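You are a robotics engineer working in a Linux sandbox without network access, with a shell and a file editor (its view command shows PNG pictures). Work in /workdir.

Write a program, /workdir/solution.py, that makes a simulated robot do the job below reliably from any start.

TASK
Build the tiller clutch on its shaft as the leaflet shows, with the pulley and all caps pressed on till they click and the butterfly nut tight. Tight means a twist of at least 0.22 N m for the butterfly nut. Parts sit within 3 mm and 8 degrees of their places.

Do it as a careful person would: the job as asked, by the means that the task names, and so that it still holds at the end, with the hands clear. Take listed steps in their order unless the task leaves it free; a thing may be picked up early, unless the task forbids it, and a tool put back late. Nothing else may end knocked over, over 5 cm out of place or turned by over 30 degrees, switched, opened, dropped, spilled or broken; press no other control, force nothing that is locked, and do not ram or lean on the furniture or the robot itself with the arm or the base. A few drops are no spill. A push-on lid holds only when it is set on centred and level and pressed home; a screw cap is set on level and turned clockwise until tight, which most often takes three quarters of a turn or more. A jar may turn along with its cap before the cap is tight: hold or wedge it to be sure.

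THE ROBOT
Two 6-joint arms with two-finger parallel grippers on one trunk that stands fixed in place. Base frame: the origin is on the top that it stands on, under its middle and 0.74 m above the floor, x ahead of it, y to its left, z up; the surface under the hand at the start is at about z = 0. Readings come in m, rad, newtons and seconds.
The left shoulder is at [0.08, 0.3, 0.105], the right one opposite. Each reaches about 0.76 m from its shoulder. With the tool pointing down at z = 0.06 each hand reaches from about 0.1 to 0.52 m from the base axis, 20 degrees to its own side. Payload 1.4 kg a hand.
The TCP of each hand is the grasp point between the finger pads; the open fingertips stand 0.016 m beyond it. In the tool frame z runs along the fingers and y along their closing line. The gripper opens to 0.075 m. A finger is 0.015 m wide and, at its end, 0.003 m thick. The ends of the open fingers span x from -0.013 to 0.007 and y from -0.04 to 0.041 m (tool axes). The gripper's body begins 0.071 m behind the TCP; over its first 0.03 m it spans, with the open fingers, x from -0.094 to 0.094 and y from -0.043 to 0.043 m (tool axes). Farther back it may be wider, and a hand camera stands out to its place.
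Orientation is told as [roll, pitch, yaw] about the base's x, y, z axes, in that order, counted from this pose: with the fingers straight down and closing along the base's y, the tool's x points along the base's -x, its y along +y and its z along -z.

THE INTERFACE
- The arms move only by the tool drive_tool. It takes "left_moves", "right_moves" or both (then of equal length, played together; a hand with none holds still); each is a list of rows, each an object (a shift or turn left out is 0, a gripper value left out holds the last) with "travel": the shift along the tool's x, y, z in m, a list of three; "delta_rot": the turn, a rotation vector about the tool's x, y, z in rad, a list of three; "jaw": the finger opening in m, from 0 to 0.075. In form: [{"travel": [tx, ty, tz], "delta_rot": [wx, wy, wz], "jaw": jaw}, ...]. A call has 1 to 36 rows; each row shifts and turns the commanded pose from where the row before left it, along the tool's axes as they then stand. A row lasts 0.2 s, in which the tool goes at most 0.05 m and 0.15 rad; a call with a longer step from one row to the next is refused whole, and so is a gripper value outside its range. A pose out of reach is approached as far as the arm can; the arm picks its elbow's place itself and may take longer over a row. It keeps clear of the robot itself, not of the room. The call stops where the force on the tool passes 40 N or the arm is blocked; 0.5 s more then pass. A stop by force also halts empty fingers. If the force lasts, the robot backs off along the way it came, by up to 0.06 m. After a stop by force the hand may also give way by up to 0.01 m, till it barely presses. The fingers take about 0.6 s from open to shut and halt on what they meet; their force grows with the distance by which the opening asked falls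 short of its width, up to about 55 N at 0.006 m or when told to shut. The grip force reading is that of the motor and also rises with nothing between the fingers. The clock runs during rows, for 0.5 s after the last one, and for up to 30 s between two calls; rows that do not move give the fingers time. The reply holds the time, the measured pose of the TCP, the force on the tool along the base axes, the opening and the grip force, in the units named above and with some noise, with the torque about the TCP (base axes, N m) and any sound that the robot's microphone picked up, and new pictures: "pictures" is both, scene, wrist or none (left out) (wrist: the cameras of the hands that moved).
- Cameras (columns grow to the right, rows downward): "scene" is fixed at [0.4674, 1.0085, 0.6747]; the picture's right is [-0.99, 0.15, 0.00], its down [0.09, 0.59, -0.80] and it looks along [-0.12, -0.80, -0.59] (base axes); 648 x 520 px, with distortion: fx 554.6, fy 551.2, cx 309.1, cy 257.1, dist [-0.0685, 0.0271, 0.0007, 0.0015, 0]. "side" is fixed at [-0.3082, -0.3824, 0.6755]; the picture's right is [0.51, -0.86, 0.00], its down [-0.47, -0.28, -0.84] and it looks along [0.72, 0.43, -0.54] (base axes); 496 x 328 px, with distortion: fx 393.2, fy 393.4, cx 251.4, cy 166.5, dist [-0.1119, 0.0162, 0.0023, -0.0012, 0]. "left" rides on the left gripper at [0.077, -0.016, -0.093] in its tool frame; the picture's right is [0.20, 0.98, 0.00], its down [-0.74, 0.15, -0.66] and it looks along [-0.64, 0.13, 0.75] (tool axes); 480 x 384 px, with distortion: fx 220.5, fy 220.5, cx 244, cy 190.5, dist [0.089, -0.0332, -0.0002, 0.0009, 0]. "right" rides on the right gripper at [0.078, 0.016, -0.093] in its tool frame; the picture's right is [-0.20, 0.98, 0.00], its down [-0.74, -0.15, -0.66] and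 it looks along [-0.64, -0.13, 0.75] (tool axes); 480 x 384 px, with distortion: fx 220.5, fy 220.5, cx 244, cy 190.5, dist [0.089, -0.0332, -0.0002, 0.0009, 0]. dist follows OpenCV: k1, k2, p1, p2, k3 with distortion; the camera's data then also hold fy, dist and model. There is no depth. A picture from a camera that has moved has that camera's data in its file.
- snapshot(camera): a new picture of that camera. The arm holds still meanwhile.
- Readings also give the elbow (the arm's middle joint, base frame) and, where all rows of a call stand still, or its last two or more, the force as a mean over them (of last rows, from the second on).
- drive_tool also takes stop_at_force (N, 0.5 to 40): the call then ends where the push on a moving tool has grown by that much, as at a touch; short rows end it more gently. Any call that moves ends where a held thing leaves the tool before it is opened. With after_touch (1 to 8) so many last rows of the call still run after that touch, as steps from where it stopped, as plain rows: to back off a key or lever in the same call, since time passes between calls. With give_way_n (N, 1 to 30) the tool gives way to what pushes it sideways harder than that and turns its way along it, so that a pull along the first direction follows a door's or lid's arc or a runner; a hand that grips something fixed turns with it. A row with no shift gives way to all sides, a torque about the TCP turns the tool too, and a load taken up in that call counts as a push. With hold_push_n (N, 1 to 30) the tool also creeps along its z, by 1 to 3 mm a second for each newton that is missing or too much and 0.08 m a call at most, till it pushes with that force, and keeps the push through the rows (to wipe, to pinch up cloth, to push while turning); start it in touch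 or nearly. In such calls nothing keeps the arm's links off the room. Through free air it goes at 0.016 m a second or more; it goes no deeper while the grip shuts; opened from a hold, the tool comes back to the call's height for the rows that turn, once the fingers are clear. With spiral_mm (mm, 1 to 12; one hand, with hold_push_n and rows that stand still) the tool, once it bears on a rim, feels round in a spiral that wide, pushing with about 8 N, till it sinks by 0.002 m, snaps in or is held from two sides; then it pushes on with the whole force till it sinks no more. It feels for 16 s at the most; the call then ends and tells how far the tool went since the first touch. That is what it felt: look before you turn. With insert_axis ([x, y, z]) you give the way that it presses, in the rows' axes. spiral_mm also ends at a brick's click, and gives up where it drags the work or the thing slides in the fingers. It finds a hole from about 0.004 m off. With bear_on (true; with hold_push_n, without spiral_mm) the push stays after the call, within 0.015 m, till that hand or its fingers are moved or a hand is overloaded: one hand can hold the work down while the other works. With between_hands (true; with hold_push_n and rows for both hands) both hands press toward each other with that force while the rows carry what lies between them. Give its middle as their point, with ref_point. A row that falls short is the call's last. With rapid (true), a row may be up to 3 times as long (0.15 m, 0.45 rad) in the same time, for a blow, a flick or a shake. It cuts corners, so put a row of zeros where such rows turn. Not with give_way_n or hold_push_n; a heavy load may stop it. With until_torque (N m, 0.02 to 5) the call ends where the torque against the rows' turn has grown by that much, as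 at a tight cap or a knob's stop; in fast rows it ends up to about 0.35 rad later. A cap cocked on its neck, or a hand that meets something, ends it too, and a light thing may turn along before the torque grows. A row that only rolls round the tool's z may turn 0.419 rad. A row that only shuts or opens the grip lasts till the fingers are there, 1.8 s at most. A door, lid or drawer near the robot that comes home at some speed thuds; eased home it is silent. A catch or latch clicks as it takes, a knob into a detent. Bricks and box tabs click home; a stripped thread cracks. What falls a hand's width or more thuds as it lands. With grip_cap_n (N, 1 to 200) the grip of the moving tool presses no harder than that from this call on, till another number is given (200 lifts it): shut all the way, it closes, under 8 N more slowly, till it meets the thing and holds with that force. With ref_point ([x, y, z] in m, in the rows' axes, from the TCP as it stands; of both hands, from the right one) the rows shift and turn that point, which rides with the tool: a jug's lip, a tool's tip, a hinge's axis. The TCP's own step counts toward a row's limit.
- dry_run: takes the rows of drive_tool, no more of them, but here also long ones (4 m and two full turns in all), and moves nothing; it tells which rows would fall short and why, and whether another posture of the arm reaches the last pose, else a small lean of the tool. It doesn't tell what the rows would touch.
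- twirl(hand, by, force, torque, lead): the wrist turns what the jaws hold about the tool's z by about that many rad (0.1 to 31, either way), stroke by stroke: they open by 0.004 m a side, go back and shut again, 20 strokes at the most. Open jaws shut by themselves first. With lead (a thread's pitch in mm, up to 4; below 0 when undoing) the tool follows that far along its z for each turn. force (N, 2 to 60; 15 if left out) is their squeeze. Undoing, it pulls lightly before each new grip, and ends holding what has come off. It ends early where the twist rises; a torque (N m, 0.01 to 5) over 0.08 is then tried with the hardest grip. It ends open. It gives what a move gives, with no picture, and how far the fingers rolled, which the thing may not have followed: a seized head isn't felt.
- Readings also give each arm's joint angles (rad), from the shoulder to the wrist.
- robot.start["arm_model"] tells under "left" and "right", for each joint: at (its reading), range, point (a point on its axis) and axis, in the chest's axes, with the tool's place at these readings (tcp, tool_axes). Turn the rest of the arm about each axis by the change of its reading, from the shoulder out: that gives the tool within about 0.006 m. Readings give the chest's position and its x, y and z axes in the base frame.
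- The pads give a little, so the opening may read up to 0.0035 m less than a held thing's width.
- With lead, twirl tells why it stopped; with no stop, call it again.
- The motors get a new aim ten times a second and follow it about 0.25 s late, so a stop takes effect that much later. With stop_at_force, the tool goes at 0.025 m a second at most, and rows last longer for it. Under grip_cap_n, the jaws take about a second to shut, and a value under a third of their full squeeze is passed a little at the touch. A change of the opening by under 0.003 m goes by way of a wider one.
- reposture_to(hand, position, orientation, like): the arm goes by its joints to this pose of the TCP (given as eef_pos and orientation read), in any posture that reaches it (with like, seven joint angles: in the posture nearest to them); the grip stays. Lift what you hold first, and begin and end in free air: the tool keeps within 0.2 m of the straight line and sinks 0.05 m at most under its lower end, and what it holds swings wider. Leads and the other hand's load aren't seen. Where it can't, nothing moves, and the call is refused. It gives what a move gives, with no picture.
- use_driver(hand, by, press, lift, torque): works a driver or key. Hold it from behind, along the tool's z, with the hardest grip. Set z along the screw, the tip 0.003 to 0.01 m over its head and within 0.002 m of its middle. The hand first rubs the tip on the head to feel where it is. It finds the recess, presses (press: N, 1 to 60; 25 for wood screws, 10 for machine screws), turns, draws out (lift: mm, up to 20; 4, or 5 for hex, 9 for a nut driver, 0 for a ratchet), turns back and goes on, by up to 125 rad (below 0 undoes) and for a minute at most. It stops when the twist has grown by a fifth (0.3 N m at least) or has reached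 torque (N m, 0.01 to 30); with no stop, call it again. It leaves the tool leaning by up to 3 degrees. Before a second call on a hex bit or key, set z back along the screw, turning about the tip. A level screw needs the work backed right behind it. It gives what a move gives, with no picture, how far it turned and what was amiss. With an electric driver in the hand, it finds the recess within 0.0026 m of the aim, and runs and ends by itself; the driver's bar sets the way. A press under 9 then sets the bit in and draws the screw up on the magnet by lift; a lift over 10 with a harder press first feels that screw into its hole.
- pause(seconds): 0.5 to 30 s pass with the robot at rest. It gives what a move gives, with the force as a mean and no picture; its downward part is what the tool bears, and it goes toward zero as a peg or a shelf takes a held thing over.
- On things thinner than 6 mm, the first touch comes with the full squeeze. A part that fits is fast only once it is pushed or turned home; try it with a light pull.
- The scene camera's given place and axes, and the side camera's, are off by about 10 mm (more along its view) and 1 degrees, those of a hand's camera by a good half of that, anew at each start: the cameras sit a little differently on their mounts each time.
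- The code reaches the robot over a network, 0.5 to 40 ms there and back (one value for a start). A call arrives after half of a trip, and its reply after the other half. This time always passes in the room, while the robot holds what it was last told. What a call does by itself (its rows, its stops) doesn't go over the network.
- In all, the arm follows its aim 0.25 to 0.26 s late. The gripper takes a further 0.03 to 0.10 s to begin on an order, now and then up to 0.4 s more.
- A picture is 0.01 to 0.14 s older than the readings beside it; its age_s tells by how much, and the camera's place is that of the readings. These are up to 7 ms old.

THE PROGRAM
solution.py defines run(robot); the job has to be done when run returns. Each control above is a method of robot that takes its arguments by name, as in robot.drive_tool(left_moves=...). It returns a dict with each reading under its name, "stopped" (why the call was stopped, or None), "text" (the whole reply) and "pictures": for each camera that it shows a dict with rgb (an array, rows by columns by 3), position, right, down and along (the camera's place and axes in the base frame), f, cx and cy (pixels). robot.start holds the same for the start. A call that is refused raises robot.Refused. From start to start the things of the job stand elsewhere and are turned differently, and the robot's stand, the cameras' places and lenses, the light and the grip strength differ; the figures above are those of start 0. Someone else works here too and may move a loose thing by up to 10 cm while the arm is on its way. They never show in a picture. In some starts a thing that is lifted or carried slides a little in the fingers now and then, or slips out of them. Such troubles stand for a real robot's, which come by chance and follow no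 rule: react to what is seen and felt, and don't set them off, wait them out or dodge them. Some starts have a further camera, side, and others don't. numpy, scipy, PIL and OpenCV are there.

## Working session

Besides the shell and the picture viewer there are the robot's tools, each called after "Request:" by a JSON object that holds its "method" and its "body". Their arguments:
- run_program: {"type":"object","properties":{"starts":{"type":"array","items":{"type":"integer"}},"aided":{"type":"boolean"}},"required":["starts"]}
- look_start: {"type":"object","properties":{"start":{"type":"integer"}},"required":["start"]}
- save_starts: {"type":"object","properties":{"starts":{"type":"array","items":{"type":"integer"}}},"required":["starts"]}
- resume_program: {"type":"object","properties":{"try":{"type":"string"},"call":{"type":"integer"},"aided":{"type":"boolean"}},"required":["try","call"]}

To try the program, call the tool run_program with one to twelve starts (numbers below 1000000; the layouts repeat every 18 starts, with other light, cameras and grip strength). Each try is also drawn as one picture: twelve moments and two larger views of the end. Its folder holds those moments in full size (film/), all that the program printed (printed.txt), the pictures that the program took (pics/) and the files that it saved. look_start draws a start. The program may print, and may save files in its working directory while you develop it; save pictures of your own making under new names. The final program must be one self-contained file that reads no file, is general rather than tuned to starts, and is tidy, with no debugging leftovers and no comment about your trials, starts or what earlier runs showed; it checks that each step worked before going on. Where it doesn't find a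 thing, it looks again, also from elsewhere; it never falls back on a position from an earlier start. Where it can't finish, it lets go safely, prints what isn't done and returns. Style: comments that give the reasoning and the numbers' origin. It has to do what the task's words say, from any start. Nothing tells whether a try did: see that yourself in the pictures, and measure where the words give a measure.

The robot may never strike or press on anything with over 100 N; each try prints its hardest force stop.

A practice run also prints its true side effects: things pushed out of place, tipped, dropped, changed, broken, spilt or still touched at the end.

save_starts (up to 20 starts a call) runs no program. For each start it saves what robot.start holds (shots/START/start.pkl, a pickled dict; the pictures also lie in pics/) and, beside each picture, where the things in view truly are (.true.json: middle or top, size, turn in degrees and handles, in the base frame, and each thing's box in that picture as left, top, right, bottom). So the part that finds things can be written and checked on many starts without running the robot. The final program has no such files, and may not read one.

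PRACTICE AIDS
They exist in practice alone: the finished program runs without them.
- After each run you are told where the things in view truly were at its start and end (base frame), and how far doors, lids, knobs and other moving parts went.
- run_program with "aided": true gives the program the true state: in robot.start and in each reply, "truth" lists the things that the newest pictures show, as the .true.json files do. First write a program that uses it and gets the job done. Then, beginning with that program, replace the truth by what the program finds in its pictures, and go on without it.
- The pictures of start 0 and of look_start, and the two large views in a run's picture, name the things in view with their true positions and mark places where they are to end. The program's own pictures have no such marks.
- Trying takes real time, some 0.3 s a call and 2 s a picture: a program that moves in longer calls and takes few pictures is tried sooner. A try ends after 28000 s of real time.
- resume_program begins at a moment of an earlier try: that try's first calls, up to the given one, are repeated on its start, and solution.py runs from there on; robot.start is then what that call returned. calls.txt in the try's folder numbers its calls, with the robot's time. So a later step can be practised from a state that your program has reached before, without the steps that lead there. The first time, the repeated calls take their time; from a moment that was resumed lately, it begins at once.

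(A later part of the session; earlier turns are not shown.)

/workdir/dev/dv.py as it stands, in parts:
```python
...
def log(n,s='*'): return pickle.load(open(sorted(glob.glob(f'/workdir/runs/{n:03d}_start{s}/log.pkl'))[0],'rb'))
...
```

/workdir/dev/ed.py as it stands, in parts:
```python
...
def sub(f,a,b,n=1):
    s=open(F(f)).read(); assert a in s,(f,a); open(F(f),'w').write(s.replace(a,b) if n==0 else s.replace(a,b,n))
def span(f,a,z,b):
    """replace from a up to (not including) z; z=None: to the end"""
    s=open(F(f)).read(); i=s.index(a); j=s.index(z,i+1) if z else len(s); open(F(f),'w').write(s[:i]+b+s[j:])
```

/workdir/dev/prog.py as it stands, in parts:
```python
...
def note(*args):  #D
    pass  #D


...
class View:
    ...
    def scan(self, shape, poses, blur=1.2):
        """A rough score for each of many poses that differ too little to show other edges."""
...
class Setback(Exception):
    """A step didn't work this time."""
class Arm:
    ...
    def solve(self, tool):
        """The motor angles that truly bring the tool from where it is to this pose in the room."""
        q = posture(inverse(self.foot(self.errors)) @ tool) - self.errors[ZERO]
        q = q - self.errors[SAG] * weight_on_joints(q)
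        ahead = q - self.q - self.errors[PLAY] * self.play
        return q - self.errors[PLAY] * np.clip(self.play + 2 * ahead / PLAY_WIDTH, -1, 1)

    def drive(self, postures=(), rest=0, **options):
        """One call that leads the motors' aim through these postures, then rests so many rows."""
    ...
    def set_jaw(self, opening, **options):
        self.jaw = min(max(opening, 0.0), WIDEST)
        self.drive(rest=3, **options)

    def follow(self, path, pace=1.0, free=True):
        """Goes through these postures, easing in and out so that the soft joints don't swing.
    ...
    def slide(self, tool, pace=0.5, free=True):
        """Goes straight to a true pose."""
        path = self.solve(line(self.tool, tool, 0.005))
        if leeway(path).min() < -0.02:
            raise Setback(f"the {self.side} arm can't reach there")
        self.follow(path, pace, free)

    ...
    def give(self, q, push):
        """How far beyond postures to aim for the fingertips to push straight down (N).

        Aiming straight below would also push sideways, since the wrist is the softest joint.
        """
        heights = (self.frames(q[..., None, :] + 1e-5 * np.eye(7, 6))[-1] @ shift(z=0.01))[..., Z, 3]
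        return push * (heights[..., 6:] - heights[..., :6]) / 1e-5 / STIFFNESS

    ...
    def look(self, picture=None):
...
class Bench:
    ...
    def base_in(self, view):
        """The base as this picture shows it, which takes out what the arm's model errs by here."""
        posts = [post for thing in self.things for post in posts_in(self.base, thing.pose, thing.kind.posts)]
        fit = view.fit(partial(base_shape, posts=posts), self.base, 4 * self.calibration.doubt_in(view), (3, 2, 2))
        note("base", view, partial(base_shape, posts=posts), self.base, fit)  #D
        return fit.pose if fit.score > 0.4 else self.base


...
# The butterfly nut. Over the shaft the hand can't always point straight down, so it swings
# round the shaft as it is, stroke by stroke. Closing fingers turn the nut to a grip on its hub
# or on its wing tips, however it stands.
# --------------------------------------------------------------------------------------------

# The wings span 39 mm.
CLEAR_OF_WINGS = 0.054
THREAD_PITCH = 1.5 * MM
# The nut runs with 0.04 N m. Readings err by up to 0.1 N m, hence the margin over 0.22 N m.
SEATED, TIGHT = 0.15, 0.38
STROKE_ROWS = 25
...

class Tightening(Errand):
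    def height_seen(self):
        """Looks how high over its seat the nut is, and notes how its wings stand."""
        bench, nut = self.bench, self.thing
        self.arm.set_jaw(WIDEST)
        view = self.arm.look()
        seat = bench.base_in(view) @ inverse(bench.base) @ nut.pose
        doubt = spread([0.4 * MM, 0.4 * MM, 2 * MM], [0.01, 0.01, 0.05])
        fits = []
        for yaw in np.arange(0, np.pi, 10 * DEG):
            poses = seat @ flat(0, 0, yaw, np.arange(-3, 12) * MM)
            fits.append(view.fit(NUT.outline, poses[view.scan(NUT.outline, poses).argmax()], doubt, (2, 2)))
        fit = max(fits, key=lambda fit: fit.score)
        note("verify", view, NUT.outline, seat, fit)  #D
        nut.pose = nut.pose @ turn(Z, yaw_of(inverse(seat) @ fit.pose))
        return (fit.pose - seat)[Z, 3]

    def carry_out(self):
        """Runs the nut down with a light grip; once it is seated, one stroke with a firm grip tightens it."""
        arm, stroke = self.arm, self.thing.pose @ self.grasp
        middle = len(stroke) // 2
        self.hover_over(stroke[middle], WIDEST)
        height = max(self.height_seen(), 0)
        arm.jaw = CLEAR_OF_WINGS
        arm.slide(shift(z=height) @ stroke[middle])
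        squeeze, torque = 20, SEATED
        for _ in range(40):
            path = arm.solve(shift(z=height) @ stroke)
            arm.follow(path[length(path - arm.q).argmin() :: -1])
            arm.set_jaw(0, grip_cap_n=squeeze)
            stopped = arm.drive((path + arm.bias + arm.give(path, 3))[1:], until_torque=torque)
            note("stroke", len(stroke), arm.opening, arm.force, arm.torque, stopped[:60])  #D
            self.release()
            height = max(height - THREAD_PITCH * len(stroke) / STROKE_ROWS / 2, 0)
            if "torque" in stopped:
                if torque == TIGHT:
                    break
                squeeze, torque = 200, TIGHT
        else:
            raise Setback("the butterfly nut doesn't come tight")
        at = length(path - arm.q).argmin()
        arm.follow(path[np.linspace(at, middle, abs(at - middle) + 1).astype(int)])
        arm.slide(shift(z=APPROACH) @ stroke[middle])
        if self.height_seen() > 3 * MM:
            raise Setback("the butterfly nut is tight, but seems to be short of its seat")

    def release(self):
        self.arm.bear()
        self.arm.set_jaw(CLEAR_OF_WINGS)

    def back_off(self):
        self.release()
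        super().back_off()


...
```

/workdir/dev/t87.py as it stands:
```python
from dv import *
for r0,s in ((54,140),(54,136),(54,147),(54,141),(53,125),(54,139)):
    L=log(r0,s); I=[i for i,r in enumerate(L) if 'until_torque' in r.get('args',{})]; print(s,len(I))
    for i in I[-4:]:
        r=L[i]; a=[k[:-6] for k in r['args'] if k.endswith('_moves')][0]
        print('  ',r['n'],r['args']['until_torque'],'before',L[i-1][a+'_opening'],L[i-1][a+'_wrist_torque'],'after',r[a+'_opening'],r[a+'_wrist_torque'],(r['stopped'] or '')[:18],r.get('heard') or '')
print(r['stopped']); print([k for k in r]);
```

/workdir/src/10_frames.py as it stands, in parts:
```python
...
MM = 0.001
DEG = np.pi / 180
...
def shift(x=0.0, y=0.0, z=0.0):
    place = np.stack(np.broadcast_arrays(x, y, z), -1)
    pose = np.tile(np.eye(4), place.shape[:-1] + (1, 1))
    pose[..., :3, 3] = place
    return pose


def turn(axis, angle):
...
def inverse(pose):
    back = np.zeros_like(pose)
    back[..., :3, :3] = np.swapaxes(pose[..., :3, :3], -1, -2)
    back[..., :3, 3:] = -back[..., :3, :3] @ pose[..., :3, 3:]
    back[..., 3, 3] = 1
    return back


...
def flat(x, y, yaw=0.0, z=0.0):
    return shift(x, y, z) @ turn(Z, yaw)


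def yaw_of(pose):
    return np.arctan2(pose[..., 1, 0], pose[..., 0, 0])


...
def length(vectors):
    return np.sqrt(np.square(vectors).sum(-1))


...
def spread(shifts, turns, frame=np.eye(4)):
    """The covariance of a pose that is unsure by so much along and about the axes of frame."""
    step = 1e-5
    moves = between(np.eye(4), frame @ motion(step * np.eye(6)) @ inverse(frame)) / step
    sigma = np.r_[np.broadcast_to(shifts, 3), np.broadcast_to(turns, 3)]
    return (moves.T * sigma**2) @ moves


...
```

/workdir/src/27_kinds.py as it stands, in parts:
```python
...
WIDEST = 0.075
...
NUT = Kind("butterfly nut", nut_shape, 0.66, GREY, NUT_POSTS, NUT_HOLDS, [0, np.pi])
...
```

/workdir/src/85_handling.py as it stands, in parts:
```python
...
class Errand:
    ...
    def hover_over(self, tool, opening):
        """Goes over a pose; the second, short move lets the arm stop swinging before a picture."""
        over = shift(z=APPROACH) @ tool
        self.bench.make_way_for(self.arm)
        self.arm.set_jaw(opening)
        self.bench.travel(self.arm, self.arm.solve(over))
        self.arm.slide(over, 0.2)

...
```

```bash
cd /workdir; ls src; wc -l src/*; cat src/4*arm*.py 2>/dev/null | head -330
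```

```text
00_head.py
05_debug.py
10_frames.py
20_shapes.py
25_parts.py
27_kinds.py
28_steps.py
30_views.py
40_arm.py
50_finding.py
55_spotting.py
60_room.py
70_bench.py
80_planning.py
85_handling.py
86_far.py
87_nut.py
90_run.py
    18 src/00_head.py
     2 src/05_debug.py
   166 src/10_frames.py
   103 src/20_shapes.py
   137 src/25_parts.py
   164 src/27_kinds.py
    28 src/28_steps.py
   131 src/30_views.py
   311 src/40_arm.py
    80 src/50_finding.py
   166 src/55_spotting.py
   190 src/60_room.py
   328 src/70_bench.py
   108 src/80_planning.py
   269 src/85_handling.py
    69 src/86_far.py
    83 src/87_nut.py
    77 src/90_run.py
  2430 total
# --------------------------------------------------------------------------------------------
# An arm: where it truly is, how it moves, and what its camera sees.
# --------------------------------------------------------------------------------------------

# What sets the true hand apart from the read one, and how large each error is on this robot.
ZERO, FOOT, SAG, PLAY, MOUNT = (slice(i, i + 6) for i in range(0, 30, 6))
USUAL_ERRORS = np.zeros(30)
USUAL_ERRORS[SAG] = np.array([0, 0.1, 0.1, 0.15, 0.15, 0]) * DEG
USUAL_ERRORS[PLAY] = np.array([-0.13, -0.03, -0.03, -0.03, -0.07, -0.12]) * DEG
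ERROR_SIZES = np.r_[
    np.full(6, 2 * DEG),
    [8 * MM, 8 * MM, 6 * MM, 0.7 * DEG, 0.7 * DEG, 0.01 * DEG],
    np.full(6, 0.1 * DEG),
    np.array([0.08, 0.03, 0.03, 0.05, 0.06, 0.1]) * DEG,
    [6 * MM] * 3 + [0.3 * DEG] * 3,
]
# What this model leaves unexplained at each joint.
JOINT_NOISE = np.array([0.06, 0.05, 0.05, 0.08, 0.08, 0.1]) * DEG
# A motor turns this far to either side while it takes up its gear's play.
PLAY_WIDTH = 0.2 * DEG
# Friction holds each joint this far behind its aim; the motors pull with so many N m per rad.
LAG = np.array([0.25, 0.65, 0.5, 0.3, 0.3, 0.35]) * DEG
STIFFNESS = np.array([80, 80, 80, 40, 15, 15])
# The readings are nearly right in this posture, whatever the joints' zeros are off by.
MIDWAY = posture(shift(0.3) @ DOWNWARD)
LEVERS = np.c_[(links(MIDWAY + 1e-6 * np.eye(6))[-1] - links(MIDWAY)[-1])[:, :2, 3] / 1e-6, np.zeros((6, 4))]
FEET = {"left": shift(0.06, 0.3, 0.105), "right": shift(0.06, -0.3, 0.105)}


class Setback(Exception):
    """A step didn't work this time."""


class Arm:
    def __init__(self, side, link):
        self.side, self.link = side, link
        self.errors = USUAL_ERRORS.copy()
        self.play = np.zeros(6)
        self.q = None
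        self.read(link.robot.start)
        self.mount = inverse(self.told) @ View(link.robot.start["pictures"][side]).pose
        self.aim, self.jaw = self.told, WIDEST
        self.bias, self.burden = np.zeros(6), 0.0
        self.fingers = Fit(np.eye(4), None, np.zeros((6, 6)), 0.0, 0)

    def read(self, reply):
        self.told = shift(*reply[f"{self.side}_eef_pos"])
        self.told[:3, :3] = Rotation.from_euler("xyz", reply[f"{self.side}_orientation"]).as_matrix() @ DOWNWARD[:3, :3]
        angles = np.array(reply[f"{self.side}_joint angles"])
        mirror = 1 if self.side == "right" else -1
        q = (angles[[0, 1, 3, 4, 5, 6]] - [0, 0, 0, 0, np.pi / 2, 0]) * [mirror, 1, 1, 1, mirror, mirror]
        # The joint angles are rounded more coarsely than the position, so it refines them.
        weights = np.array([10, 10, 10, 1, 1, 1])
        miss = between(self.told_tool(q + 1e-5 * np.eye(7, 6)), self.told) * weights
        gain = (miss[6] - miss[:6]).T / 1e-5
        q = q + np.linalg.solve(gain.T @ gain + 0.1 * np.eye(6), gain.T @ miss[6])
        if self.q is not None:
            self.play = np.clip(self.play + (q - self.q) / PLAY_WIDTH, -1, 1)
        self.q = q
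        self.opening = reply[f"{self.side}_opening"]
        self.force = np.array(reply.get(f"{self.side}_mean force", reply[f"{self.side}_contact_force"]))
        self.torque = np.array(reply[f"{self.side}_wrist_torque"])

    def told_tool(self, q):
        return FEET[self.side] @ links(q)[-1]

    def foot(self, errors):
        return FEET[self.side] @ motion(errors[..., FOOT] - errors[..., ZERO] @ LEVERS)

    def frames(self, q, play=0.0, errors=None):
        """The true frames of the links in the room when the motors read q."""
        errors = self.errors if errors is None else errors
        true = q + errors[..., ZERO] + errors[..., SAG] * weight_on_joints(q) + errors[..., PLAY] * play
        foot = self.foot(errors)
        return [foot @ frame for frame in links(true)]

    def camera(self, q, play=0.0, errors=None):
        errors = self.errors if errors is None else errors
        return self.frames(q, play, errors)[-1] @ motion(errors[..., MOUNT]) @ self.mount

    @property
    def eye(self):
        """The camera's pose in the tool's frame."""
        return motion(self.errors[MOUNT]) @ self.mount

    @property
    def tool(self):
        return self.frames(self.q, self.play)[-1]

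    def solve(self, tool):
        """The motor angles that truly bring the tool from where it is to this pose in the room."""
        q = posture(inverse(self.foot(self.errors)) @ tool) - self.errors[ZERO]
        q = q - self.errors[SAG] * weight_on_joints(q)
        ahead = q - self.q - self.errors[PLAY] * self.play
        return q - self.errors[PLAY] * np.clip(self.play + 2 * ahead / PLAY_WIDTH, -1, 1)

    def drive(self, postures=(), rest=0, **options):
        """One call that leads the motors' aim through these postures, then rests so many rows."""
        poses = np.concatenate([[self.aim], self.told_tool(np.reshape(postures, (-1, 6)))])
        poses = np.concatenate([poses[:1], *map(line, poses, poses[1:])] + [poses[-1:]] * rest)
        steps = np.round(between(poses[:-1], poses[1:]), 8).tolist()
        rows = [{"travel": step[:3], "delta_rot": step[3:], "jaw": float(self.jaw)} for step in steps]
        reply = self.link.call("drive_tool", **{f"{self.side}_moves": rows}, **options)
        stopped = reply["stopped"] or "out of reach" * ("out of reach" in reply["text"])
        self.aim = poses[-1]
        # Either of these sets the aims of both arms back to where their tools are.
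        for arm in self.link.arms if stopped else ():
            arm.aim = arm.told
        return stopped

    def set_jaw(self, opening, **options):
        self.jaw = min(max(opening, 0.0), WIDEST)
        self.drive(rest=3, **options)

    def follow(self, path, pace=1.0, free=True):
        """Goes through these postures, easing in and out so that the soft joints don't swing.

        Each joint is aimed ahead by its lag and by what the burden (N) bends it. Half of what a
        free move still misses is kept as a bias for the next.
        """
        path = densely(np.r_[[self.q], path], 0.01)
        poses = self.told_tool(path)
        steps = between(poses[:-1], poses[1:])
        swings = abs(np.diff(path, axis=0)).max(1)
        effort = np.max([length(steps[:, :3]) / 0.04, length(steps[:, 3:]) / 0.115, swings / 0.15], 0)
        marks = np.r_[0, np.cumsum(effort / pace)]
        count = int(np.ceil(marks[-1] + min(2, 2 * marks[-1]))) or 1
        speed = np.minimum(1, np.minimum(np.arange(count) + 1, count - np.arange(count)) / 3)
        stops = np.cumsum(speed) / speed.sum() * marks[-1]
        rows = np.transpose([np.interp(stops, marks, joint) for joint in path.T])
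        lag = LAG * np.tanh(np.diff(np.r_[[self.q], rows], axis=0) / (0.02 * DEG))
        aims = rows + lag + self.bias + self.give(rows, -self.burden)
        for batch in np.array_split(np.arange(count), count // 31 + 1):
            stopped = self.drive(aims[batch])
            miss = between(self.told, self.told_tool(rows[batch[-1]]))
            if stopped or free and (length(miss[:3]) > 0.02 or length(miss[3:]) > 0.1):
                raise Setback(f"the {self.side} arm didn't get through ({stopped or 'it fell short'})")
        if free:
            self.bias = np.clip(self.bias + 0.5 * (rows[-1] - self.q), -1.5 * DEG, 1.5 * DEG)

    def slide(self, tool, pace=0.5, free=True):
        """Goes straight to a true pose."""
        path = self.solve(line(self.tool, tool, 0.005))
        if leeway(path).min() < -0.02:
            raise Setback(f"the {self.side} arm can't reach there")
        self.follow(path, pace, free)

    def settle(self, tool):
        """Goes slowly to a true pose in free air, and again while sticking joints leave it over 2 mm off.

        Gives how far off it is. The bias that builds up against a sticking joint is not kept.
        """
        biases = []
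        for _ in range(5):
            self.slide(tool, 0.2)
            biases.append(self.bias)
            off = length((self.tool - tool)[:3, 3])
            if off < 2 * MM:
                break
        self.bias = biases[0]
        return off

    def give(self, q, push):
        """How far beyond postures to aim for the fingertips to push straight down (N).

        Aiming straight below would also push sideways, since the wrist is the softest joint.
        """
        heights = (self.frames(q[..., None, :] + 1e-5 * np.eye(7, 6))[-1] @ shift(z=0.01))[..., Z, 3]
        return push * (heights[..., 6:] - heights[..., :6]) / 1e-5 / STIFFNESS

    def bear(self, push=0.0):
        """Pushes straight down on what the fingers hold; with no push, takes the strain out of the arm."""
        aims = [posture(inverse(FEET[self.side]) @ self.aim), self.q + self.bias + self.give(self.q, push)]
        self.drive(densely(np.array(aims), 0.02)[1:], rest=2)

    def look(self, picture=None):
        view = View(picture or self.link.snapshot(self.side), self.camera(self.q, self.play))
        view.arm, view.q, view.play = self, self.q, self.play
        corners = finger_corners(self.opening)
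        rack = np.transpose(combinations((-94, 8), (-80, 0, 80), (-56, -90))) * MM
        for piece in [rack] + [finger[i : i + 2] for finger in corners for i in range(len(finger) - 1)]:
            outline = cv2.convexHull(np.int32(np.round(view.pixels(self.tool, piece.reshape(-1, 3)))))
            cv2.fillConvexPoly(view.clear, outline, 0)
            cv2.polylines(view.clear, [outline], True, 0, 3)
        return view

    def see_own_fingers(self, picture):
        """Finds how the camera sits on its mount from where the open fingers show."""
        view, shape = View(picture, self.mount), partial(finger_shape, self.opening)
        poses = shift(*combinations(*[np.arange(-18, 18.1, 1.5) * MM] * 3))
        first = poses[view.scan(shape, poses, 1.8).argmax()]
        doubt = spread(ERROR_SIZES[MOUNT][:3], ERROR_SIZES[MOUNT][3:], self.mount)
        fit = view.fit(shape, np.eye(4), doubt, first=first)
        if fit.score > 0.5:
            self.fingers, self.errors[MOUNT] = fit, between(fit.pose, np.eye(4))


def densely(path, step):
    """A path of postures with more of them put in, at most step (rad) apart."""
    pieces = [np.linspace(a, b, int(abs(b - a).max() / step) + 2)[1:] for a, b in zip(path, path[1:])]
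    return np.concatenate([path[:1], *pieces])


def line(first, last, step=0.046):
    """Poses along the straight way from one pose to another, without the first; at most a row apart."""
    move = between(first, last)
    count = int(max(length(move[:3]) / step, length(move[3:]) / (3.2 * step))) + 1
    return first @ motion(np.arange(1, count + 1)[:, None] / count * move)


class Link:
    """The connection to the robot; it keeps both arms' readings up to date and counts the clicks."""

    def __init__(self, robot):
        self.robot = robot
        self.arms = [Arm(side, self) for side in FEET]
        self.clicks = 0
        # How many mm nearer than usual a hand may go to the robot itself, whose own guard stops it short
        # of a touch. Other things may be neared by half as much.
        self.daring = 0

    def call(self, name, **arguments):
        try:
            reply = getattr(self.robot, name)(**arguments)
        except self.robot.Refused as refusal:
            raise Setback(f"{name} was refused: {refusal}") from refusal
        for arm in self.arms:
            if f"{arm.side}_eef_pos" in reply:
                arm.read(reply)
        # A part snaps as it takes, and pops if it comes off again.
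        sounds = str(reply.get("heard"))
        self.clicks += sounds.count("snap") - sounds.count("pop")
        return reply

    def snapshot(self, camera):
        return self.call("snapshot", camera=camera)["pictures"][camera]


Sighting = namedtuple("Sighting", "arm q play pose whitening")


class Calibration:
    """Finds both arms' errors and the base's place together, from pictures of the base."""

    def __init__(self, arms, base):
        self.arms, self.sightings = arms, []
        self.place = np.r_[base[:2, 3], yaw_of(base)]
        self.sizes = np.r_[ERROR_SIZES, ERROR_SIZES, 0.02, 0.02, 5 * DEG]
        self.doubt = np.diag(self.sizes**2)
        self.adjust()

    @property
    def base(self):
        return flat(*self.place)

    def columns(self, arm):
        return np.r_[30 * self.arms.index(arm) + np.arange(30), 60:63]

    def predict(self, arm, q, play):
        """The base's pose in the camera's frame, and how it changes with each unknown."""
        state = np.r_[arm.errors, self.place] + 1e-6 * np.eye(34, 33)[:, None]
        seen = inverse(arm.camera(q, play, state[..., :30])) @ flat(state[..., 30], state[..., 31], state[..., 32])
        return seen[33], np.moveaxis(between(seen[33], seen[:33]), 0, -1) / 1e-6

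    def wobble(self, view):
        """The covariance that the joints' noise gives to the base's pose in a view."""
        seen = inverse(view.arm.camera(view.q + JOINT_NOISE * np.eye(7, 6), view.play)) @ self.base
        moves = between(seen[6], seen[:6])
        return moves.T @ moves + spread(0.1 * MM, 0.02 * DEG)

    def doubt_in(self, view):
        gain, columns = self.predict(view.arm, view.q[None], view.play)[1][0], self.columns(view.arm)
        return gain @ self.doubt[np.ix_(columns, columns)] @ gain.T + self.wobble(view)

    def news(self, arm, q):
        """How much a sight of the base from each posture would tell; from 0.2 m it is good to 0.4 mm."""
        poses, gain = self.predict(arm, q, np.zeros(6))
        columns, far = self.columns(arm), length(poses[:, :3, 3])[:, None] / 0.2
        gain = gain / np.where(np.arange(6) < 3, 0.4 * MM * far**2, 0.12 * DEG * far)[..., None]
        return np.linalg.slogdet(np.eye(6) + gain @ self.doubt[np.ix_(columns, columns)] @ np.swapaxes(gain, 1, 2))[1]

    def add(self, view, fit):
        noise = np.linalg.inv(fit.information + np.eye(6)) + self.wobble(view)
        whitening = np.linalg.cholesky(np.linalg.inv(noise)).T
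        self.sightings.append(Sighting(view.arm, view.q, view.play, inverse(view.pose) @ fit.pose, whitening))
        self.adjust()

    def adjust(self):
        """Least squares over all sightings; those that disagree with the rest count for less."""
        for round_ in range(3):
            state = np.concatenate([arm.errors for arm in self.arms] + [self.place])
            normal = np.diag(self.sizes**-2.0)
            pull = normal @ (np.r_[USUAL_ERRORS, USUAL_ERRORS, self.place] - state)
            for arm in self.arms:
                columns = self.columns(arm)
                mount = columns[MOUNT]
                normal[np.ix_(mount, mount)] += arm.fingers.information
                pull[mount] += arm.fingers.information @ (between(arm.fingers.pose, np.eye(4)) - arm.errors[MOUNT])
                own = [sighting[1:] for sighting in self.sightings if sighting.arm is arm]
                if own:
                    q, play, poses, whitening = map(np.array, zip(*own))
                    seen, gain = self.predict(arm, q, play)
                    miss, gain = (whitening @ between(seen, poses)[..., None])[..., 0], whitening @ gain
                    trust = 1 / (1 + (round_ > 0) * np.square(miss).sum(1) / 30)
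                    normal[np.ix_(columns, columns)] += np.einsum("n,nij,nik->jk", trust, gain, gain)
                    pull[columns] += np.einsum("n,nij,ni->j", trust, gain, miss)
            self.doubt = np.linalg.inv(normal)
            state = state + self.doubt @ pull
            self.place = state[60:]
            for arm in self.arms:
                arm.errors = state[self.columns(arm)[:30]]
```

```bash
cd /workdir; cat solution.py; sed -i 's/def probe(b,limit=.62,far=14)/def probe(b,limit=.62,far=110)/' dev/probe.py; grep -n "def probe" dev/probe.py; for s in 136 137 138 139 140 141 142 144 145 146 147; do grep -a "^== .*thread cap" runs/054_start$s/trace.txt | head -1 | sed "s/^/$s /"; done; cd dev; PYTHONPATH=. python3 t87.py 2>&1 | tail -40 | cut -c1-400
```

```text
import sys; sys.path.insert(0,'/workdir/dev'); from probe import run
7:def probe(b,limit=.62,far=110):
136 == ck 412 thread cap 802
137 == ck 453 thread cap 862
138 == ck 452 thread cap 873
139 == ck 431 thread cap 815
140 == ck 418 thread cap 802
141 == ck 575 thread cap 1079
142 == ck 401 thread cap 763
144 == ck 468 thread cap 900
145 == ck 500 thread cap 991
146 == ck 420 thread cap 798
147 == ck 419 thread cap 799
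Traceback (most recent call last):
  File "/workdir/dev/t87.py", line 1, in <module>
    from dv import *
  File "/workdir/dev/dv.py", line 4, in <module>
    from prog import *
  File "/workdir/dev/prog.py", line 14, in <module>
    import cv2
ModuleNotFoundError: No module named 'cv2'
```

Request:
{"method": "resume_program", "body": {"try": "054_start140", "call": 418, "aided": true}}

```text
start 140: the program ran to its end; ended at 872 s after 62 calls; force stops 0; side effects: none; picture: runs/060_start140/film.png
truly, at the start (base frame, m): clutch shoe middle [0.144, -0.162, 0.007], turned -103.0 degrees; clutch shoe middle [0.26, -0.089, 0.007], turned 140.0 degrees; clutch shoe middle [0.092, -0.058, 0.007], turned -59.0 degrees; thrust washer middle [0.327, 0.008, 0.023], turned -58.0 degrees; bearing sleeve middle [0.443, -0.512, 0.014], turned 131.0 degrees; clutch drum middle [0.508, -0.187, 0.025], turned -32.0 degrees; top washer middle [0.356, -0.04, 0.023], turned -58.0 degrees; pin cap middle [0.033, 0.06, 0.005], turned 126.0 degrees; pin cap middle [0.449, -0.034, 0.005], turned -132.0 degrees; pin cap middle [0.427, -0.059, 0.005], turned -50.0 degrees; belt pulley middle [0.241, -0.312, 0.009], turned -104.0 degrees; butterfly nut middle [0.539, -0.377, 0.011], turned -129.0 degrees; thread cap middle [0.599, -0.391, 0.007], turned 48.0 degrees; washer peg board middle [0.342, -0.016, 0.014], turned -58.0 degrees; clutch leaflet middle [0.646, -0.047, 0.133], turned -44.0 degrees
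truly, at the end (base frame, m): clutch drum middle [0.356, -0.208, 0.071], turned -15.0 degrees; top washer middle [0.357, -0.208, 0.098], turned -79.0 degrees; belt pulley middle [0.356, -0.208, 0.081], turned -53.0 degrees; butterfly nut middle [0.357, -0.209, 0.11], turned -176.0 degrees; thread cap middle [0.599, -0.391, 0.007], turned 48.0 degrees; washer peg board middle [0.341, -0.016, 0.014], turned -58.0 degrees; clutch leaflet middle [0.646, -0.047, 0.133], turned -44.0 degrees
grip 0.0168 yaw -139.0 -139.0
-0.0:-0.01 -0.0:0.04 1.0:0.07 2.0:0.11 4.0:0.11 5.0:0.10 7.0:0.08 8.0:0.10 9.0:0.12 11.0:0.13 12.0:0.13 13.0:0.13 15.0:0.15 16.0:0.15 17.0:0.20 19.0:0.19 20.0:0.22 21.0:0.26 22.0:0.25 24.0:0.29 25.0:0.33 26.0:0.34 27.0:0.47 27.0:0.35 28.0:0.38 28.0:0.30 28.0:0.34 28.0:0.28 29.0:0.28 29.0:0.28 29.0:0.29 29.0:0.22 29.0:0.26 29.0:0.23 29.0:0.27 30.0:0.51 30.0:0.39 30.0:0.42 31.0:0.38 31.0:0.44 32.0:0.47 32.0:0.48 33.0:0.48 33.0:0.48 33.0:0.41 34.0:0.45 34.0:0.51 35.0:0.53 35.0:0.55 36.0:0.59 37.0:0.64 None
```

```bash
cd /workdir; cp keep/solution_058.py solution.py; cat src/90_run.py; sed -n 1,75p src/85_handling.py; grep -ah " stroke " runs/05[0-4]*/trace.txt runs/04*/trace.txt | awk '{print $3}' | sort -n | uniq -c | tr '\n' ';'; echo; cat dev/build.py; cat dev/ed.py
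```

```text
# --------------------------------------------------------------------------------------------
# The job.
# --------------------------------------------------------------------------------------------

ATTEMPTS = 24
# Besides setbacks: a pose out of reach is NaN and a hidden shape is empty, which the libraries may refuse.
TROUBLES = (Setback, ValueError, IndexError, ArithmeticError, cv2.error)


def attempt(errand, failures):
    """Whether an errand went through without a setback."""
    try:
        errand.carry_out()
        return True
    except TROUBLES as setback:
        __import__("traceback").print_exc(file=__import__("sys").stdout) if not isinstance(setback, Setback) else 0  #D
        print(f"Trying again, as {setback}.")
        failures.append(errand.arm)
        errand.recover()
        return False


def choose_work(bench, step, failures):
    """A grip on a part or else a sweep of it; the hands get more daring with each failure, or if there is none."""
    for bench.link.daring in range(min(4 * len(failures), 12), 13, 4):
        work, plan = Errand, choose_grasp(bench, step, failures)
        if not np.isfinite(plan.strain):
            work, plan = Sweep, choose_sweep(bench, plan.thing, failures)
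        if np.isfinite(plan.strain):
            break
    return work, plan


def fit_part(bench, step):
    """Gets one part of a step onto its seat, with a fresh start after each setback or detour."""
    failures = []
    for _ in range(ATTEMPTS):
        if len(failures) > 2:
            bench.dropped = step.kind
        bench.find(step.kind)
        work, plan = choose_work(bench, step, failures)
        note("plan", step.kind.name, plan.arm.side, "F%d" % FALLEN.index(plan.thing.kind) if plan.thing.kind in FALLEN else "", round(plan.strain, 1), np.round(np.pi - lean_of(plan.grasp), 1).max(), plan.thing.pose[:2, 3].round(3))  #D
        if not np.isfinite(plan.strain):
            print(f"Looking again, as no hand gets at the {step.kind.name} where it seems to lie.")
            failures.append(None)
            bench.forget(plan.thing)
        else:
            attempt(work(bench, step, plan), failures)
        if plan.thing.fitted:
            return plan.thing
    raise Setback(f"the {step.kind.name} didn't go on in {ATTEMPTS} attempts")


def tighten(bench, nut, step):
    failures = []
    while not attempt(Tightening(bench, step, choose_stroke(bench, nut, failures)), failures):
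        if len(failures) == 4:
            raise Setback("the butterfly nut can't be got tight on its seat")


def run(robot):
    bench, undone = Bench(robot), list(STEPS)
    try:
        bench.get_bearings()
        bench.search({step.kind: len(step.seats) for step in STEPS}, 20)
        for step in STEPS:
            parts = [fit_part(bench, step) for _ in step.seats]
            if step.kind is NUT:
                tighten(bench, parts[0], step)
            undone.remove(step)
        popped = sum(step.clicks * len(step.seats) for step in STEPS) - bench.link.clicks
        print(f"Not done: {popped} of the pressed parts popped off again." if popped > 0 else "The clutch is built.")
    except TROUBLES as setback:
        __import__("traceback").print_exc(file=__import__("sys").stdout) if not isinstance(setback, Setback) else 0  #D
        print(f"Stopping, as {setback}. Not done: {', '.join(step.kind.name for step in undone)}.")
    for arm in bench.arms:
        bench.make_way_for(arm)
# --------------------------------------------------------------------------------------------
# Handling the parts.
# --------------------------------------------------------------------------------------------

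# Where to aim a part that catches on its pin, in turn. Play and chamfers forgive about 0.8 mm.
# Along x, which is the camera's line of sight, the part's place in the fingers is the least sure.
LATTICE = np.array([(1.3 * (i + j / 2), 1.13 * j) for i in range(-4, 5) for j in range(-2, 3)]) * MM
NUDGES = LATTICE[np.argsort(length(LATTICE * [0.6, 1]), kind="stable")[[0, *range(21)]]]
# Fingers that have closed to less than this hold nothing.
EMPTY = 1.5 * MM


class Errand:
    """One arm's work on one part."""

    def __init__(self, bench, step, plan):
        self.bench, self.step, self.kind = bench, step, plan.thing.kind
        self.thing, self.arm, self.hold, self.grasp = plan.thing, plan.arm, plan.hold, plan.grasp
        self.thing.pose = self.thing.pose @ plan.turn

    def carry_out(self):
        """Takes the part and fits or rights it, or puts it down for a better grip."""
        self.take()
        costs = goal_strain(self.bench, self.arm, self.thing, self.step, inverse(self.thing.grip))
        goal = goals_for(self.bench, self.thing, self.step)[costs.argmin()]
        if self.hold is not self.kind.holds[0] or costs.min() > 1.5 * detour_strain(self.thing):
            self.put_down()
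        elif self.kind.turns:
            self.set_down(goal, arrived=True)
        else:
            self.install(goal)

    def tool_for(self, pose, height=0.0):
        """The tool's pose that has the held part so high over a pose."""
        return shift(z=height) @ pose @ inverse(self.thing.grip)

    def miss(self, pose):
        """How far the held part's middle is from where it would be at a pose."""
        return ((self.arm.tool @ self.thing.grip - pose) @ self.kind.middle)[:3, 3]

    def confirm(self):
        """A last look before reaching down, as someone may have moved the part."""
        bench, thing = self.bench, self.thing
        view, before = self.arm.look(), thing.middle
        seen = refit(view, self.kind, thing.pose, 0.018)
        note("confirm", view, self.kind.shape, thing.pose, Fit(seen.pose, 0, 0, seen.merit, 0))  #D
        # What is known of the part stands unless this picture plainly speaks for something else.
        thing.merit = max(thing.merit * (seen.merit > 0.75), seen.merit + 0.08 - length((view.pose - before)[:3, 3]))
        if seen.merit > 0.45:
            thing.move_to(seen.pose)
        bench.notice(view)
        if thing not in bench.things or thing.kind is not self.kind:
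            raise Setback(f"the {self.kind.name} is no longer there")
        if refit(view, self.kind, thing.pose, 2 * MM).merit < 0.45:
            bench.forget(thing)
            raise Setback(f"the {self.kind.name} doesn't show where it was")
        if apart(thing.middle, before) > 0.013 or length(between(before, thing.middle)[3:]) > 10 * DEG:
            raise Setback(f"the {self.kind.name} lies differently than it seemed")

    def hover_over(self, tool, opening):
        """Goes over a pose; the second, short move lets the arm stop swinging before a picture."""
        over = shift(z=APPROACH) @ tool
        self.bench.make_way_for(self.arm)
        self.arm.set_jaw(opening)
        self.bench.travel(self.arm, self.arm.solve(over))
        self.arm.slide(over, 0.2)

    def take(self):
        arm, thing = self.arm, self.thing
        self.hover_over(thing.pose @ self.grasp, self.hold.opening(SPARE))
        self.confirm()
        tool = thing.pose @ self.grasp
        if not np.isfinite(table_strain(self.bench, arm, thing, self.hold, tool, leniency=1)):
            raise Setback(f"the {self.kind.name} needs another grip than it seemed")
        arm.settle(shift(z=0.02) @ tool)
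     20 18;     56 19;     65 20;     91 21;     92 22;     46 23;     44 24;    111 26;
import glob,sys,re
def build(out='/workdir/dev/prog.py'):
    parts=[open(f).read().strip('\n') for f in sorted(glob.glob('/workdir/src/*.py'))]
    if 'solution' in out: parts=[p for p in ('\n'.join(l for l in p.split('\n') if not l.endswith('#D')) for p in parts) if p]
    s='\n\n\n'.join(parts)+'\n'
    open(out,'w').write(s); return s
if __name__=='__main__': build(*sys.argv[1:])
import glob
def F(f): return glob.glob('/workdir/src/'+f+'*')[0]
def sub(f,a,b,n=1):
    s=open(F(f)).read(); assert a in s,(f,a); open(F(f),'w').write(s.replace(a,b) if n==0 else s.replace(a,b,n))
def span(f,a,z,b):
    """replace from a up to (not including) z; z=None: to the end"""
    s=open(F(f)).read(); i=s.index(a); j=s.index(z,i+1) if z else len(s); open(F(f),'w').write(s[:i]+b+s[j:])
```

```bash
cd /workdir; for r in runs/054_start*; do grep -a -B1 "^== .*thread cap" $r/trace.txt | grep -a verify | head -1 | cut -c1-90; done
cd dev; cat > e90.py <<'EOF'
from ed import *
sub('87','''# round the shaft as it is, stroke by stroke. Closing fingers turn the nut to a grip on its hub
# or on its wing tips, however it stands.''','''# round the shaft as it is, stroke by stroke.''')
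sub('87','''# The wings span 39 mm.
CLEAR_OF_WINGS = 0.054
''','''# The wings span 39 mm.
CLEAR_OF_WINGS = 0.054
# What the opening reads in a firm grip across the hub or across the wing tips, the pads giving 1.5 mm.
SQUARE_GRIPS = np.array([16.5, 37.5]) * MM
''')
span('87','class Tightening(Errand):','    def release(self):','''class Tightening(Errand):
    def __init__(self, bench, step, plan):
        super().__init__(bench, step, plan)
        self.stroke = self.thing.pose @ self.grasp
        self.middle = len(self.stroke) // 2
        self.height = 0.0

    def carry_out(self):
        """Runs the nut down with a light grip, and tightens it with a firm one."""
        self.hover_over(self.stroke[self.middle], WIDEST)
        self.inspect()
        self.lower()
        for _ in range(5):
            self.run_down()
            self.rise()
            self.inspect()
            self.lower()
            if self.wrench():
                break
        else:
            raise Setback("the fingers get no firm grip on the butterfly nut")
        self.rise()
        self.inspect()
        if self.height > 3 * MM:
            raise Setback("the butterfly nut is tight, but seems to be short of its seat")

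    def inspect(self):
        """Looks how high over its seat the nut is, and how its wings stand."""
        bench, nut = self.bench, self.thing
        self.arm.set_jaw(WIDEST)
        view = self.arm.look()
        seat = bench.base_in(view) @ inverse(bench.base) @ nut.pose
        doubt = spread([0.4 * MM, 0.4 * MM, 2 * MM], [0.01, 0.01, 0.05])
        fits = []
        for yaw in np.arange(0, np.pi, 10 * DEG):
            poses = seat @ flat(0, 0, yaw, np.arange(-3, 12) * MM)
            fits.append(view.fit(NUT.outline, poses[view.scan(NUT.outline, poses).argmax()], doubt, (2, 2)))
        fit = max(fits, key=lambda fit: fit.score)
        note("verify", view, NUT.outline, seat, fit)  #D
        nut.pose = nut.pose @ turn(Z, yaw_of(inverse(seat) @ fit.pose))
        self.height = max((fit.pose - seat)[Z, 3], 0)

    def swing_to(self, row):
        """Takes the open hand round the nut to a row of the stroke; gives the postures that follow it."""
        path = self.arm.solve(shift(z=self.height) @ self.stroke)
        at = length(path - self.arm.q).argmin()
        self.arm.follow(path[np.linspace(at, row, abs(at - row) + 1).astype(int)])
        return path[row + 1 :]

    def lower(self):
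        self.arm.jaw = CLEAR_OF_WINGS
        self.arm.slide(shift(z=self.height) @ self.stroke[self.middle])

    def rise(self):
        self.swing_to(self.middle)
        self.arm.slide(shift(z=APPROACH) @ self.stroke[self.middle])

    def twist(self, row, squeeze, torque):
        """One stroke from a row on. Gives whether it met the torque, and the grip's width before and after."""
        arm, path = self.arm, self.swing_to(row)
        arm.set_jaw(0, grip_cap_n=squeeze)
        before = arm.opening
        stopped = arm.drive(path + arm.bias + arm.give(path, 3), until_torque=torque)
        widths = np.array([before, arm.opening])
        note("stroke", len(self.stroke), row, torque, widths, arm.force, arm.torque, stopped[:18])  #D
        self.release()
        return "torque" in stopped, widths

    def run_down(self):
        """Turns the nut until it is seated. While it is loose, closing fingers square it up however it stands."""
        for _ in range(40):
            seated, _ = self.twist(0, 20, SEATED)
            if seated:
                return
            self.height = max(self.height - THREAD_PITCH * len(self.stroke) / STROKE_ROWS / 2, 0)
        raise Setback("the butterfly nut doesn't come down to its seat")

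    def wrench(self):
        """Whether a firm stroke got the nut tight.

        Fingers that jam askew on a seated nut or slip off it also make the torque jump. So they close square
        to the wings, within the stroke's first quarter turn, and the stop counts only if that grip has held.
        """
        headings = np.array([yaw_of(inverse(self.thing.pose) @ tool) for tool in self.stroke[:-1]])
        row = np.cos(4 * headings[: STROKE_ROWS // 2 + 1]).argmax()
        met, widths = self.twist(row, 200, TIGHT)
        return met and any(abs(widths - square).max() < 2 * MM for square in SQUARE_GRIPS)

''')
EOF
python3 e90.py; grep -n "def yaw_of" -A6 ../src/10_frames.py; grep -n "class Hold" -A48 ../src/27_kinds.py; grep -n "height_seen" ../src/*; sed -n 235,269p ../src/85_handling.py
```

```text
  412 verify [  0.4  -0.   -0.6   0.1  -0.  148.2] 0.48 
  453 verify [-0.5 -0.4 -1.1  0.1 -0.3 87.4] 0.57 
  452 verify [ -0.2   0.1  -1.1  -0.2   0.4 162.1] 0.56 
  431 verify [  0.5  -0.1  -0.2   0.3  -0.6 159.9] 0.62 
  418 verify [ 0.1  0.3  0.9  0.2  0.6 14.8] 0.46 
  575 verify [-0.4 -0.4 -2.  -0.1 -0.4 87.5] 0.56 
  401 verify [  0.2   0.2   0.   -0.1   0.4 171.4] 0.52 
  468 verify [ 0.1 -0.3 -2.4  0.1 -0.  83.5] 0.5 
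  500 verify [-0.2 -0.1 -0.8 -0.   0.1 87.7] 0.5 
  420 verify [  0.1  -0.1  -0.7   0.5  -0.5 158.6] 0.49 
  419 verify [ -0.6   0.1   0.7  -0.2  -0.1 170.8] 0.56 
59:def yaw_of(pose):
60-    return np.arctan2(pose[..., 1, 0], pose[..., 0, 0])
61-
62-
63-def lean_of(pose):
64-    return np.arccos(np.clip(pose[..., 2, 2], -1, 1))
65-
7:class Hold:
8-    """A way to hold a part: the width across the grip (mm) and the tool's poses in the part's frame.
9-
10-    The fingertips go to x, y and z (mm), with the hand at one of the headings (degrees).
11-    """
12-
13-    def __init__(self, width, z, headings=0, x=0, y=0):
14-        # A tipped finger's corner dips and falls behind, so it is held that much higher and farther on.
15-        pitch = np.arange(-0.6, 0.96, 0.1)
16-        tipped = shift(5 * MM * np.sin(pitch), 0, FINGER_FRONT * MM * abs(np.sin(pitch))) @ hand_at(0, pitch)
17-        places = flat(x * MM, y * MM, np.multiply(headings, DEG), z * MM).reshape(-1, 1, 4, 4)
18-        # Fingertips that go lower than 2.5 mm may touch what the part lies on, and are meant to.
19-        self.sink = max(2.5 - z, 0) * MM
20-        self.width, self.grasps = width * MM, (places @ tipped @ inverse(FINGERTIPS)).reshape(-1, 4, 4)
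21-
22-    def opening(self, spare):
23-        return min(self.width + spare, WIDEST)
24-
25-    def askew(self, lean=0.15):
26-        """The same with the hand leaning to either side, which may fit where an upright one doesn't."""
27-        hold, leans = copy(self), FINGERTIPS @ turn(X, np.array([-lean, lean])) @ inverse(FINGERTIPS)
28-        hold.grasps = shift(z=lean * self.opening(0.016) / 2) @ (self.grasps[:, None] @ leans).reshape(-1, 4, 4)
29-        return hold
30-
31-
32-class Kind:
33-    """A kind of part, with sizes in mm in its own frame.
34-
35-    par: the usual score of its shape in a clear picture. posts: cylinders (x, y, radius, low,
36-    high) that enclose it. holds: the first is the one to fit it with. alike: the turns that leave
37-    it the same. x: where its middle lies. weight: in N, where it is enough to bend the arm.
38-    """
39-
40-    def __init__(self, name, shape, par, hue, posts, holds, alike=ROUND, x=0.0, weight=0.0):
41-        self.name, self.shape, self.par, self.hue, self.posts = name, shape, par, hue, posts
42-        self.holds, self.alike, self.weight = holds, np.array(alike), weight
43-        self.middle = shift(x * MM, 0, max(post[-1] for post in posts) * MM / 2)
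44-        self.upright, self.toward, self.turns, self.righted = self, self, 0, np.eye(4)
45-
46-    def outline(self, eye):
47-        """Its shape against any background."""
48-        return self.shape(eye) * [1, 1, 1, 1, 1, 1, 0]
49-
50-
51-class Fallen(Kind):
52-    """A part that lies with its middle so high, tipped about y by an angle from the kind toward.
53-
54-    spin: its turn about its own axis. tip: how far the hand tips it back; close over the table 75
55-    degrees is the most, and the part falls the rest of the way. turns: the quarter turns that it
        else:
            raise Setback(f"the {self.kind.name} doesn't go on")
        note("seated", (self.miss(seat) / MM).round(1))  #D
        thing.fitted = True
        self.let_go(seat, step.rise + HOVER - self.miss(seat)[Z], arrived=True)

    def back_off(self):
        arm, thing = self.arm, self.thing
        arm.bear()
        clear = SHAFT_TOP * MM + HOVER if apart(arm.tool, self.bench.base) < 0.07 else APPROACH
        rise = clear - (arm.tool @ (FINGERTIPS if thing.grip is None else thing.grip))[Z, 3]
        if rise > 0:
            arm.slide(shift(z=rise) @ arm.tool, free=False)

    def recover(self):
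        """After a setback: gets the hand clear, and the part back on the table or off the list."""
        arm, thing = self.arm, self.thing
        for remedy in (self.back_off, self.put_down, self.put_down, self.set_down_here):
            if thing.grip is not None and (arm.opening < EMPTY or arm.jaw):
                self.bench.forget(thing, line(thing.pose, arm.tool @ thing.grip))
                self.bench.dropped, thing.grip = self.kind.upright, None
            if thing.grip is None:
                arm.burden = 0
            if thing.grip is not None or remedy == self.back_off:
                try:
                    remedy()
                except Setback as setback:
                    print(f"Recovering by other means, as {setback}.")

    def set_down_here(self):
        """The last resort: lowers the part onto whatever is below it."""
        pose = self.arm.tool @ self.thing.grip
        self.feed(shift(z=-pose[Z, 3]) @ pose)
        self.bench.forget(self.thing, [pose])
        self.let_go(pose, APPROACH)
```

```bash
cd /workdir/dev; cat > e91.py <<'EOF'
from ed import *
sub('87','''        headings = np.array([yaw_of(inverse(self.thing.pose) @ tool) for tool in self.stroke[:-1]])
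''','''        headings = yaw_of(inverse(self.thing.pose) @ self.stroke[:-1])
''')
EOF
python3 e91.py; python3 build.py; grep -n "def nut_shape" -A14 ../src/25_parts.py; cat > t88.py <<'EOF'
from dv import *
for r0,ss in ((53,range(124,136)),(54,range(136,148))):
  for s in ss:
    try: L=log(r0,s)
    except Exception as e: continue
    I=[i for i,r in enumerate(L) if 'until_torque' in r.get('args',{})]
    if not I: continue
    a=[k[:-6] for k in L[I[0]]['args'] if k.endswith('_moves')][0]
    lean=np.mean([np.arccos(Rotation.from_euler('xyz',L[i][a+'_orientation']).as_matrix()[2,2]) for i in I])
    print(s,a[0],round(lean,2),' '.join(f"{L[i-1][a+'_opening']*1000:.0f}"+(f">{L[i][a+'_opening']*1000:.0f}" if abs(L[i-1][a+'_opening']-L[i][a+'_opening'])>.002 else '') for i in I))
EOF
python3 t88.py
```

```text
84:def nut_shape(eye):
85-    """The nut's sides mirror the table, so only its top ring and the ridges of its wings count."""
86-    ridge = np.array([[7.4, -2, 12.7], [10.3, -2, 20.9], [16.9, -2, 21.8], [16.9, 2, 21.8], [10.3, 2, 20.9], [7.4, 2, 12.7]])
87-    edges = [loop(circle(8.57), 12, WARMER, 1.2), bore(eye, circle(5.23), 0, 12.15, ANY)]
88-    for side in (1, -1):
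89-        wing = strokes(ridge[:-1] * [side, side, 1], ridge[1:] * [side, side, 1], WARMER, 0.8)
90-        edges.append(wing[(wing[:, Z] > 19.5) | (side * eye[X] < 0.3 * eye[Z])])
91-    return unhidden(eye, np.concatenate(edges), [(x, 0, 2.5, 4, 17) for x in (-17, -13, 13, 17)])
92-
93-
94-def nut_from_side(eye):
95-    wing = np.array([[8.6, 0, 4], [16.5, 0, 8.3], [19.7, 0, 15.5], [16.9, 0, 21.8], [10.3, 0, 20.9], [7.4, 0, 12.7]])
96-    edges = [prism(eye, circle(8.6), 0, 12, ANY), bore(eye, circle(5.23), 0, 12, ANY)]
97-    for side in (1, -1):
98-        corners = (wing * [side, 1, 1])[:: -1 if side * eye[Y] > 0 else 1] + [0, 1.5 * np.sign(eye[Y]), 0]
124 r 0.48 39 17 17 17 17 17 17 36 39 17 17 17 20>17 36>21 17 17
125 l 0.62 17 17 17 17 17 17 17 17 17 17 17 17 17 36>16
126 l 0.22 39 38>27 39 38 17 17 17 17 17 17 17 17 17 17 38
127 r 0.87 24>17 17 25>17 23>13 17 23>17 26>4 17 25>17 25>17 25>17 17 17 38
129 r 0.11 17 17 17 17 17 17 17 17 17 17 17 17 17 16
131 r 0.37 36>22 36>22 36>25 17 17 17 17 17 17 17 17 22>17 17 17 19>17 17 36
132 l 0.12 39 39 39 39 39 39 39 38 38 37>25 17 17 17 17 38
135 r 0.39 39 38>25 17 17 17 17 17 17 17 17 17 17 17 17 17 17
136 r 0.11 25>16 17 17 17 17 17 17 17 17 17 17 17 24
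137 l 0.47 17 18 38 36>23 17 17 17 38 37>19 17 17 36>22 17 36>22 38>26 39 17 17 36>33 17
138 l 0.71 17 17 17 17 17 17 17 17 17 17 17 17 18 16
139 l 0.14 39 39 39 39 39 39 39 39 39 39 39 39 39 38
140 r 0.38 29>17 17 17 17 17 17 17 34>17 17 22>17 17 17 17 22>3
141 l 0.81 17 17 38 17 17 37>23 26>16 38 17 17 38>3 17 17 26>16 38 17 17 16
142 r 0.47 26>3 34>23 17 17 17 17 17 20>17 17 17 17 17 17 17 17 16
144 l 0.31 39 38>25 17 17 17 17 17 17 17 17 17 17 17 17 16
145 r 0.78 17 24>17 38 17 17 38 17 17 38 17 17 38>27 17 17 38 17 17 38 17
146 r 0.48 39 17 17 17 17 17 17 17 17 17 17 18 21>17 38
147 r 0.1 17 17 17 17 17 17 17 17 17 17 17 17 17 26
```

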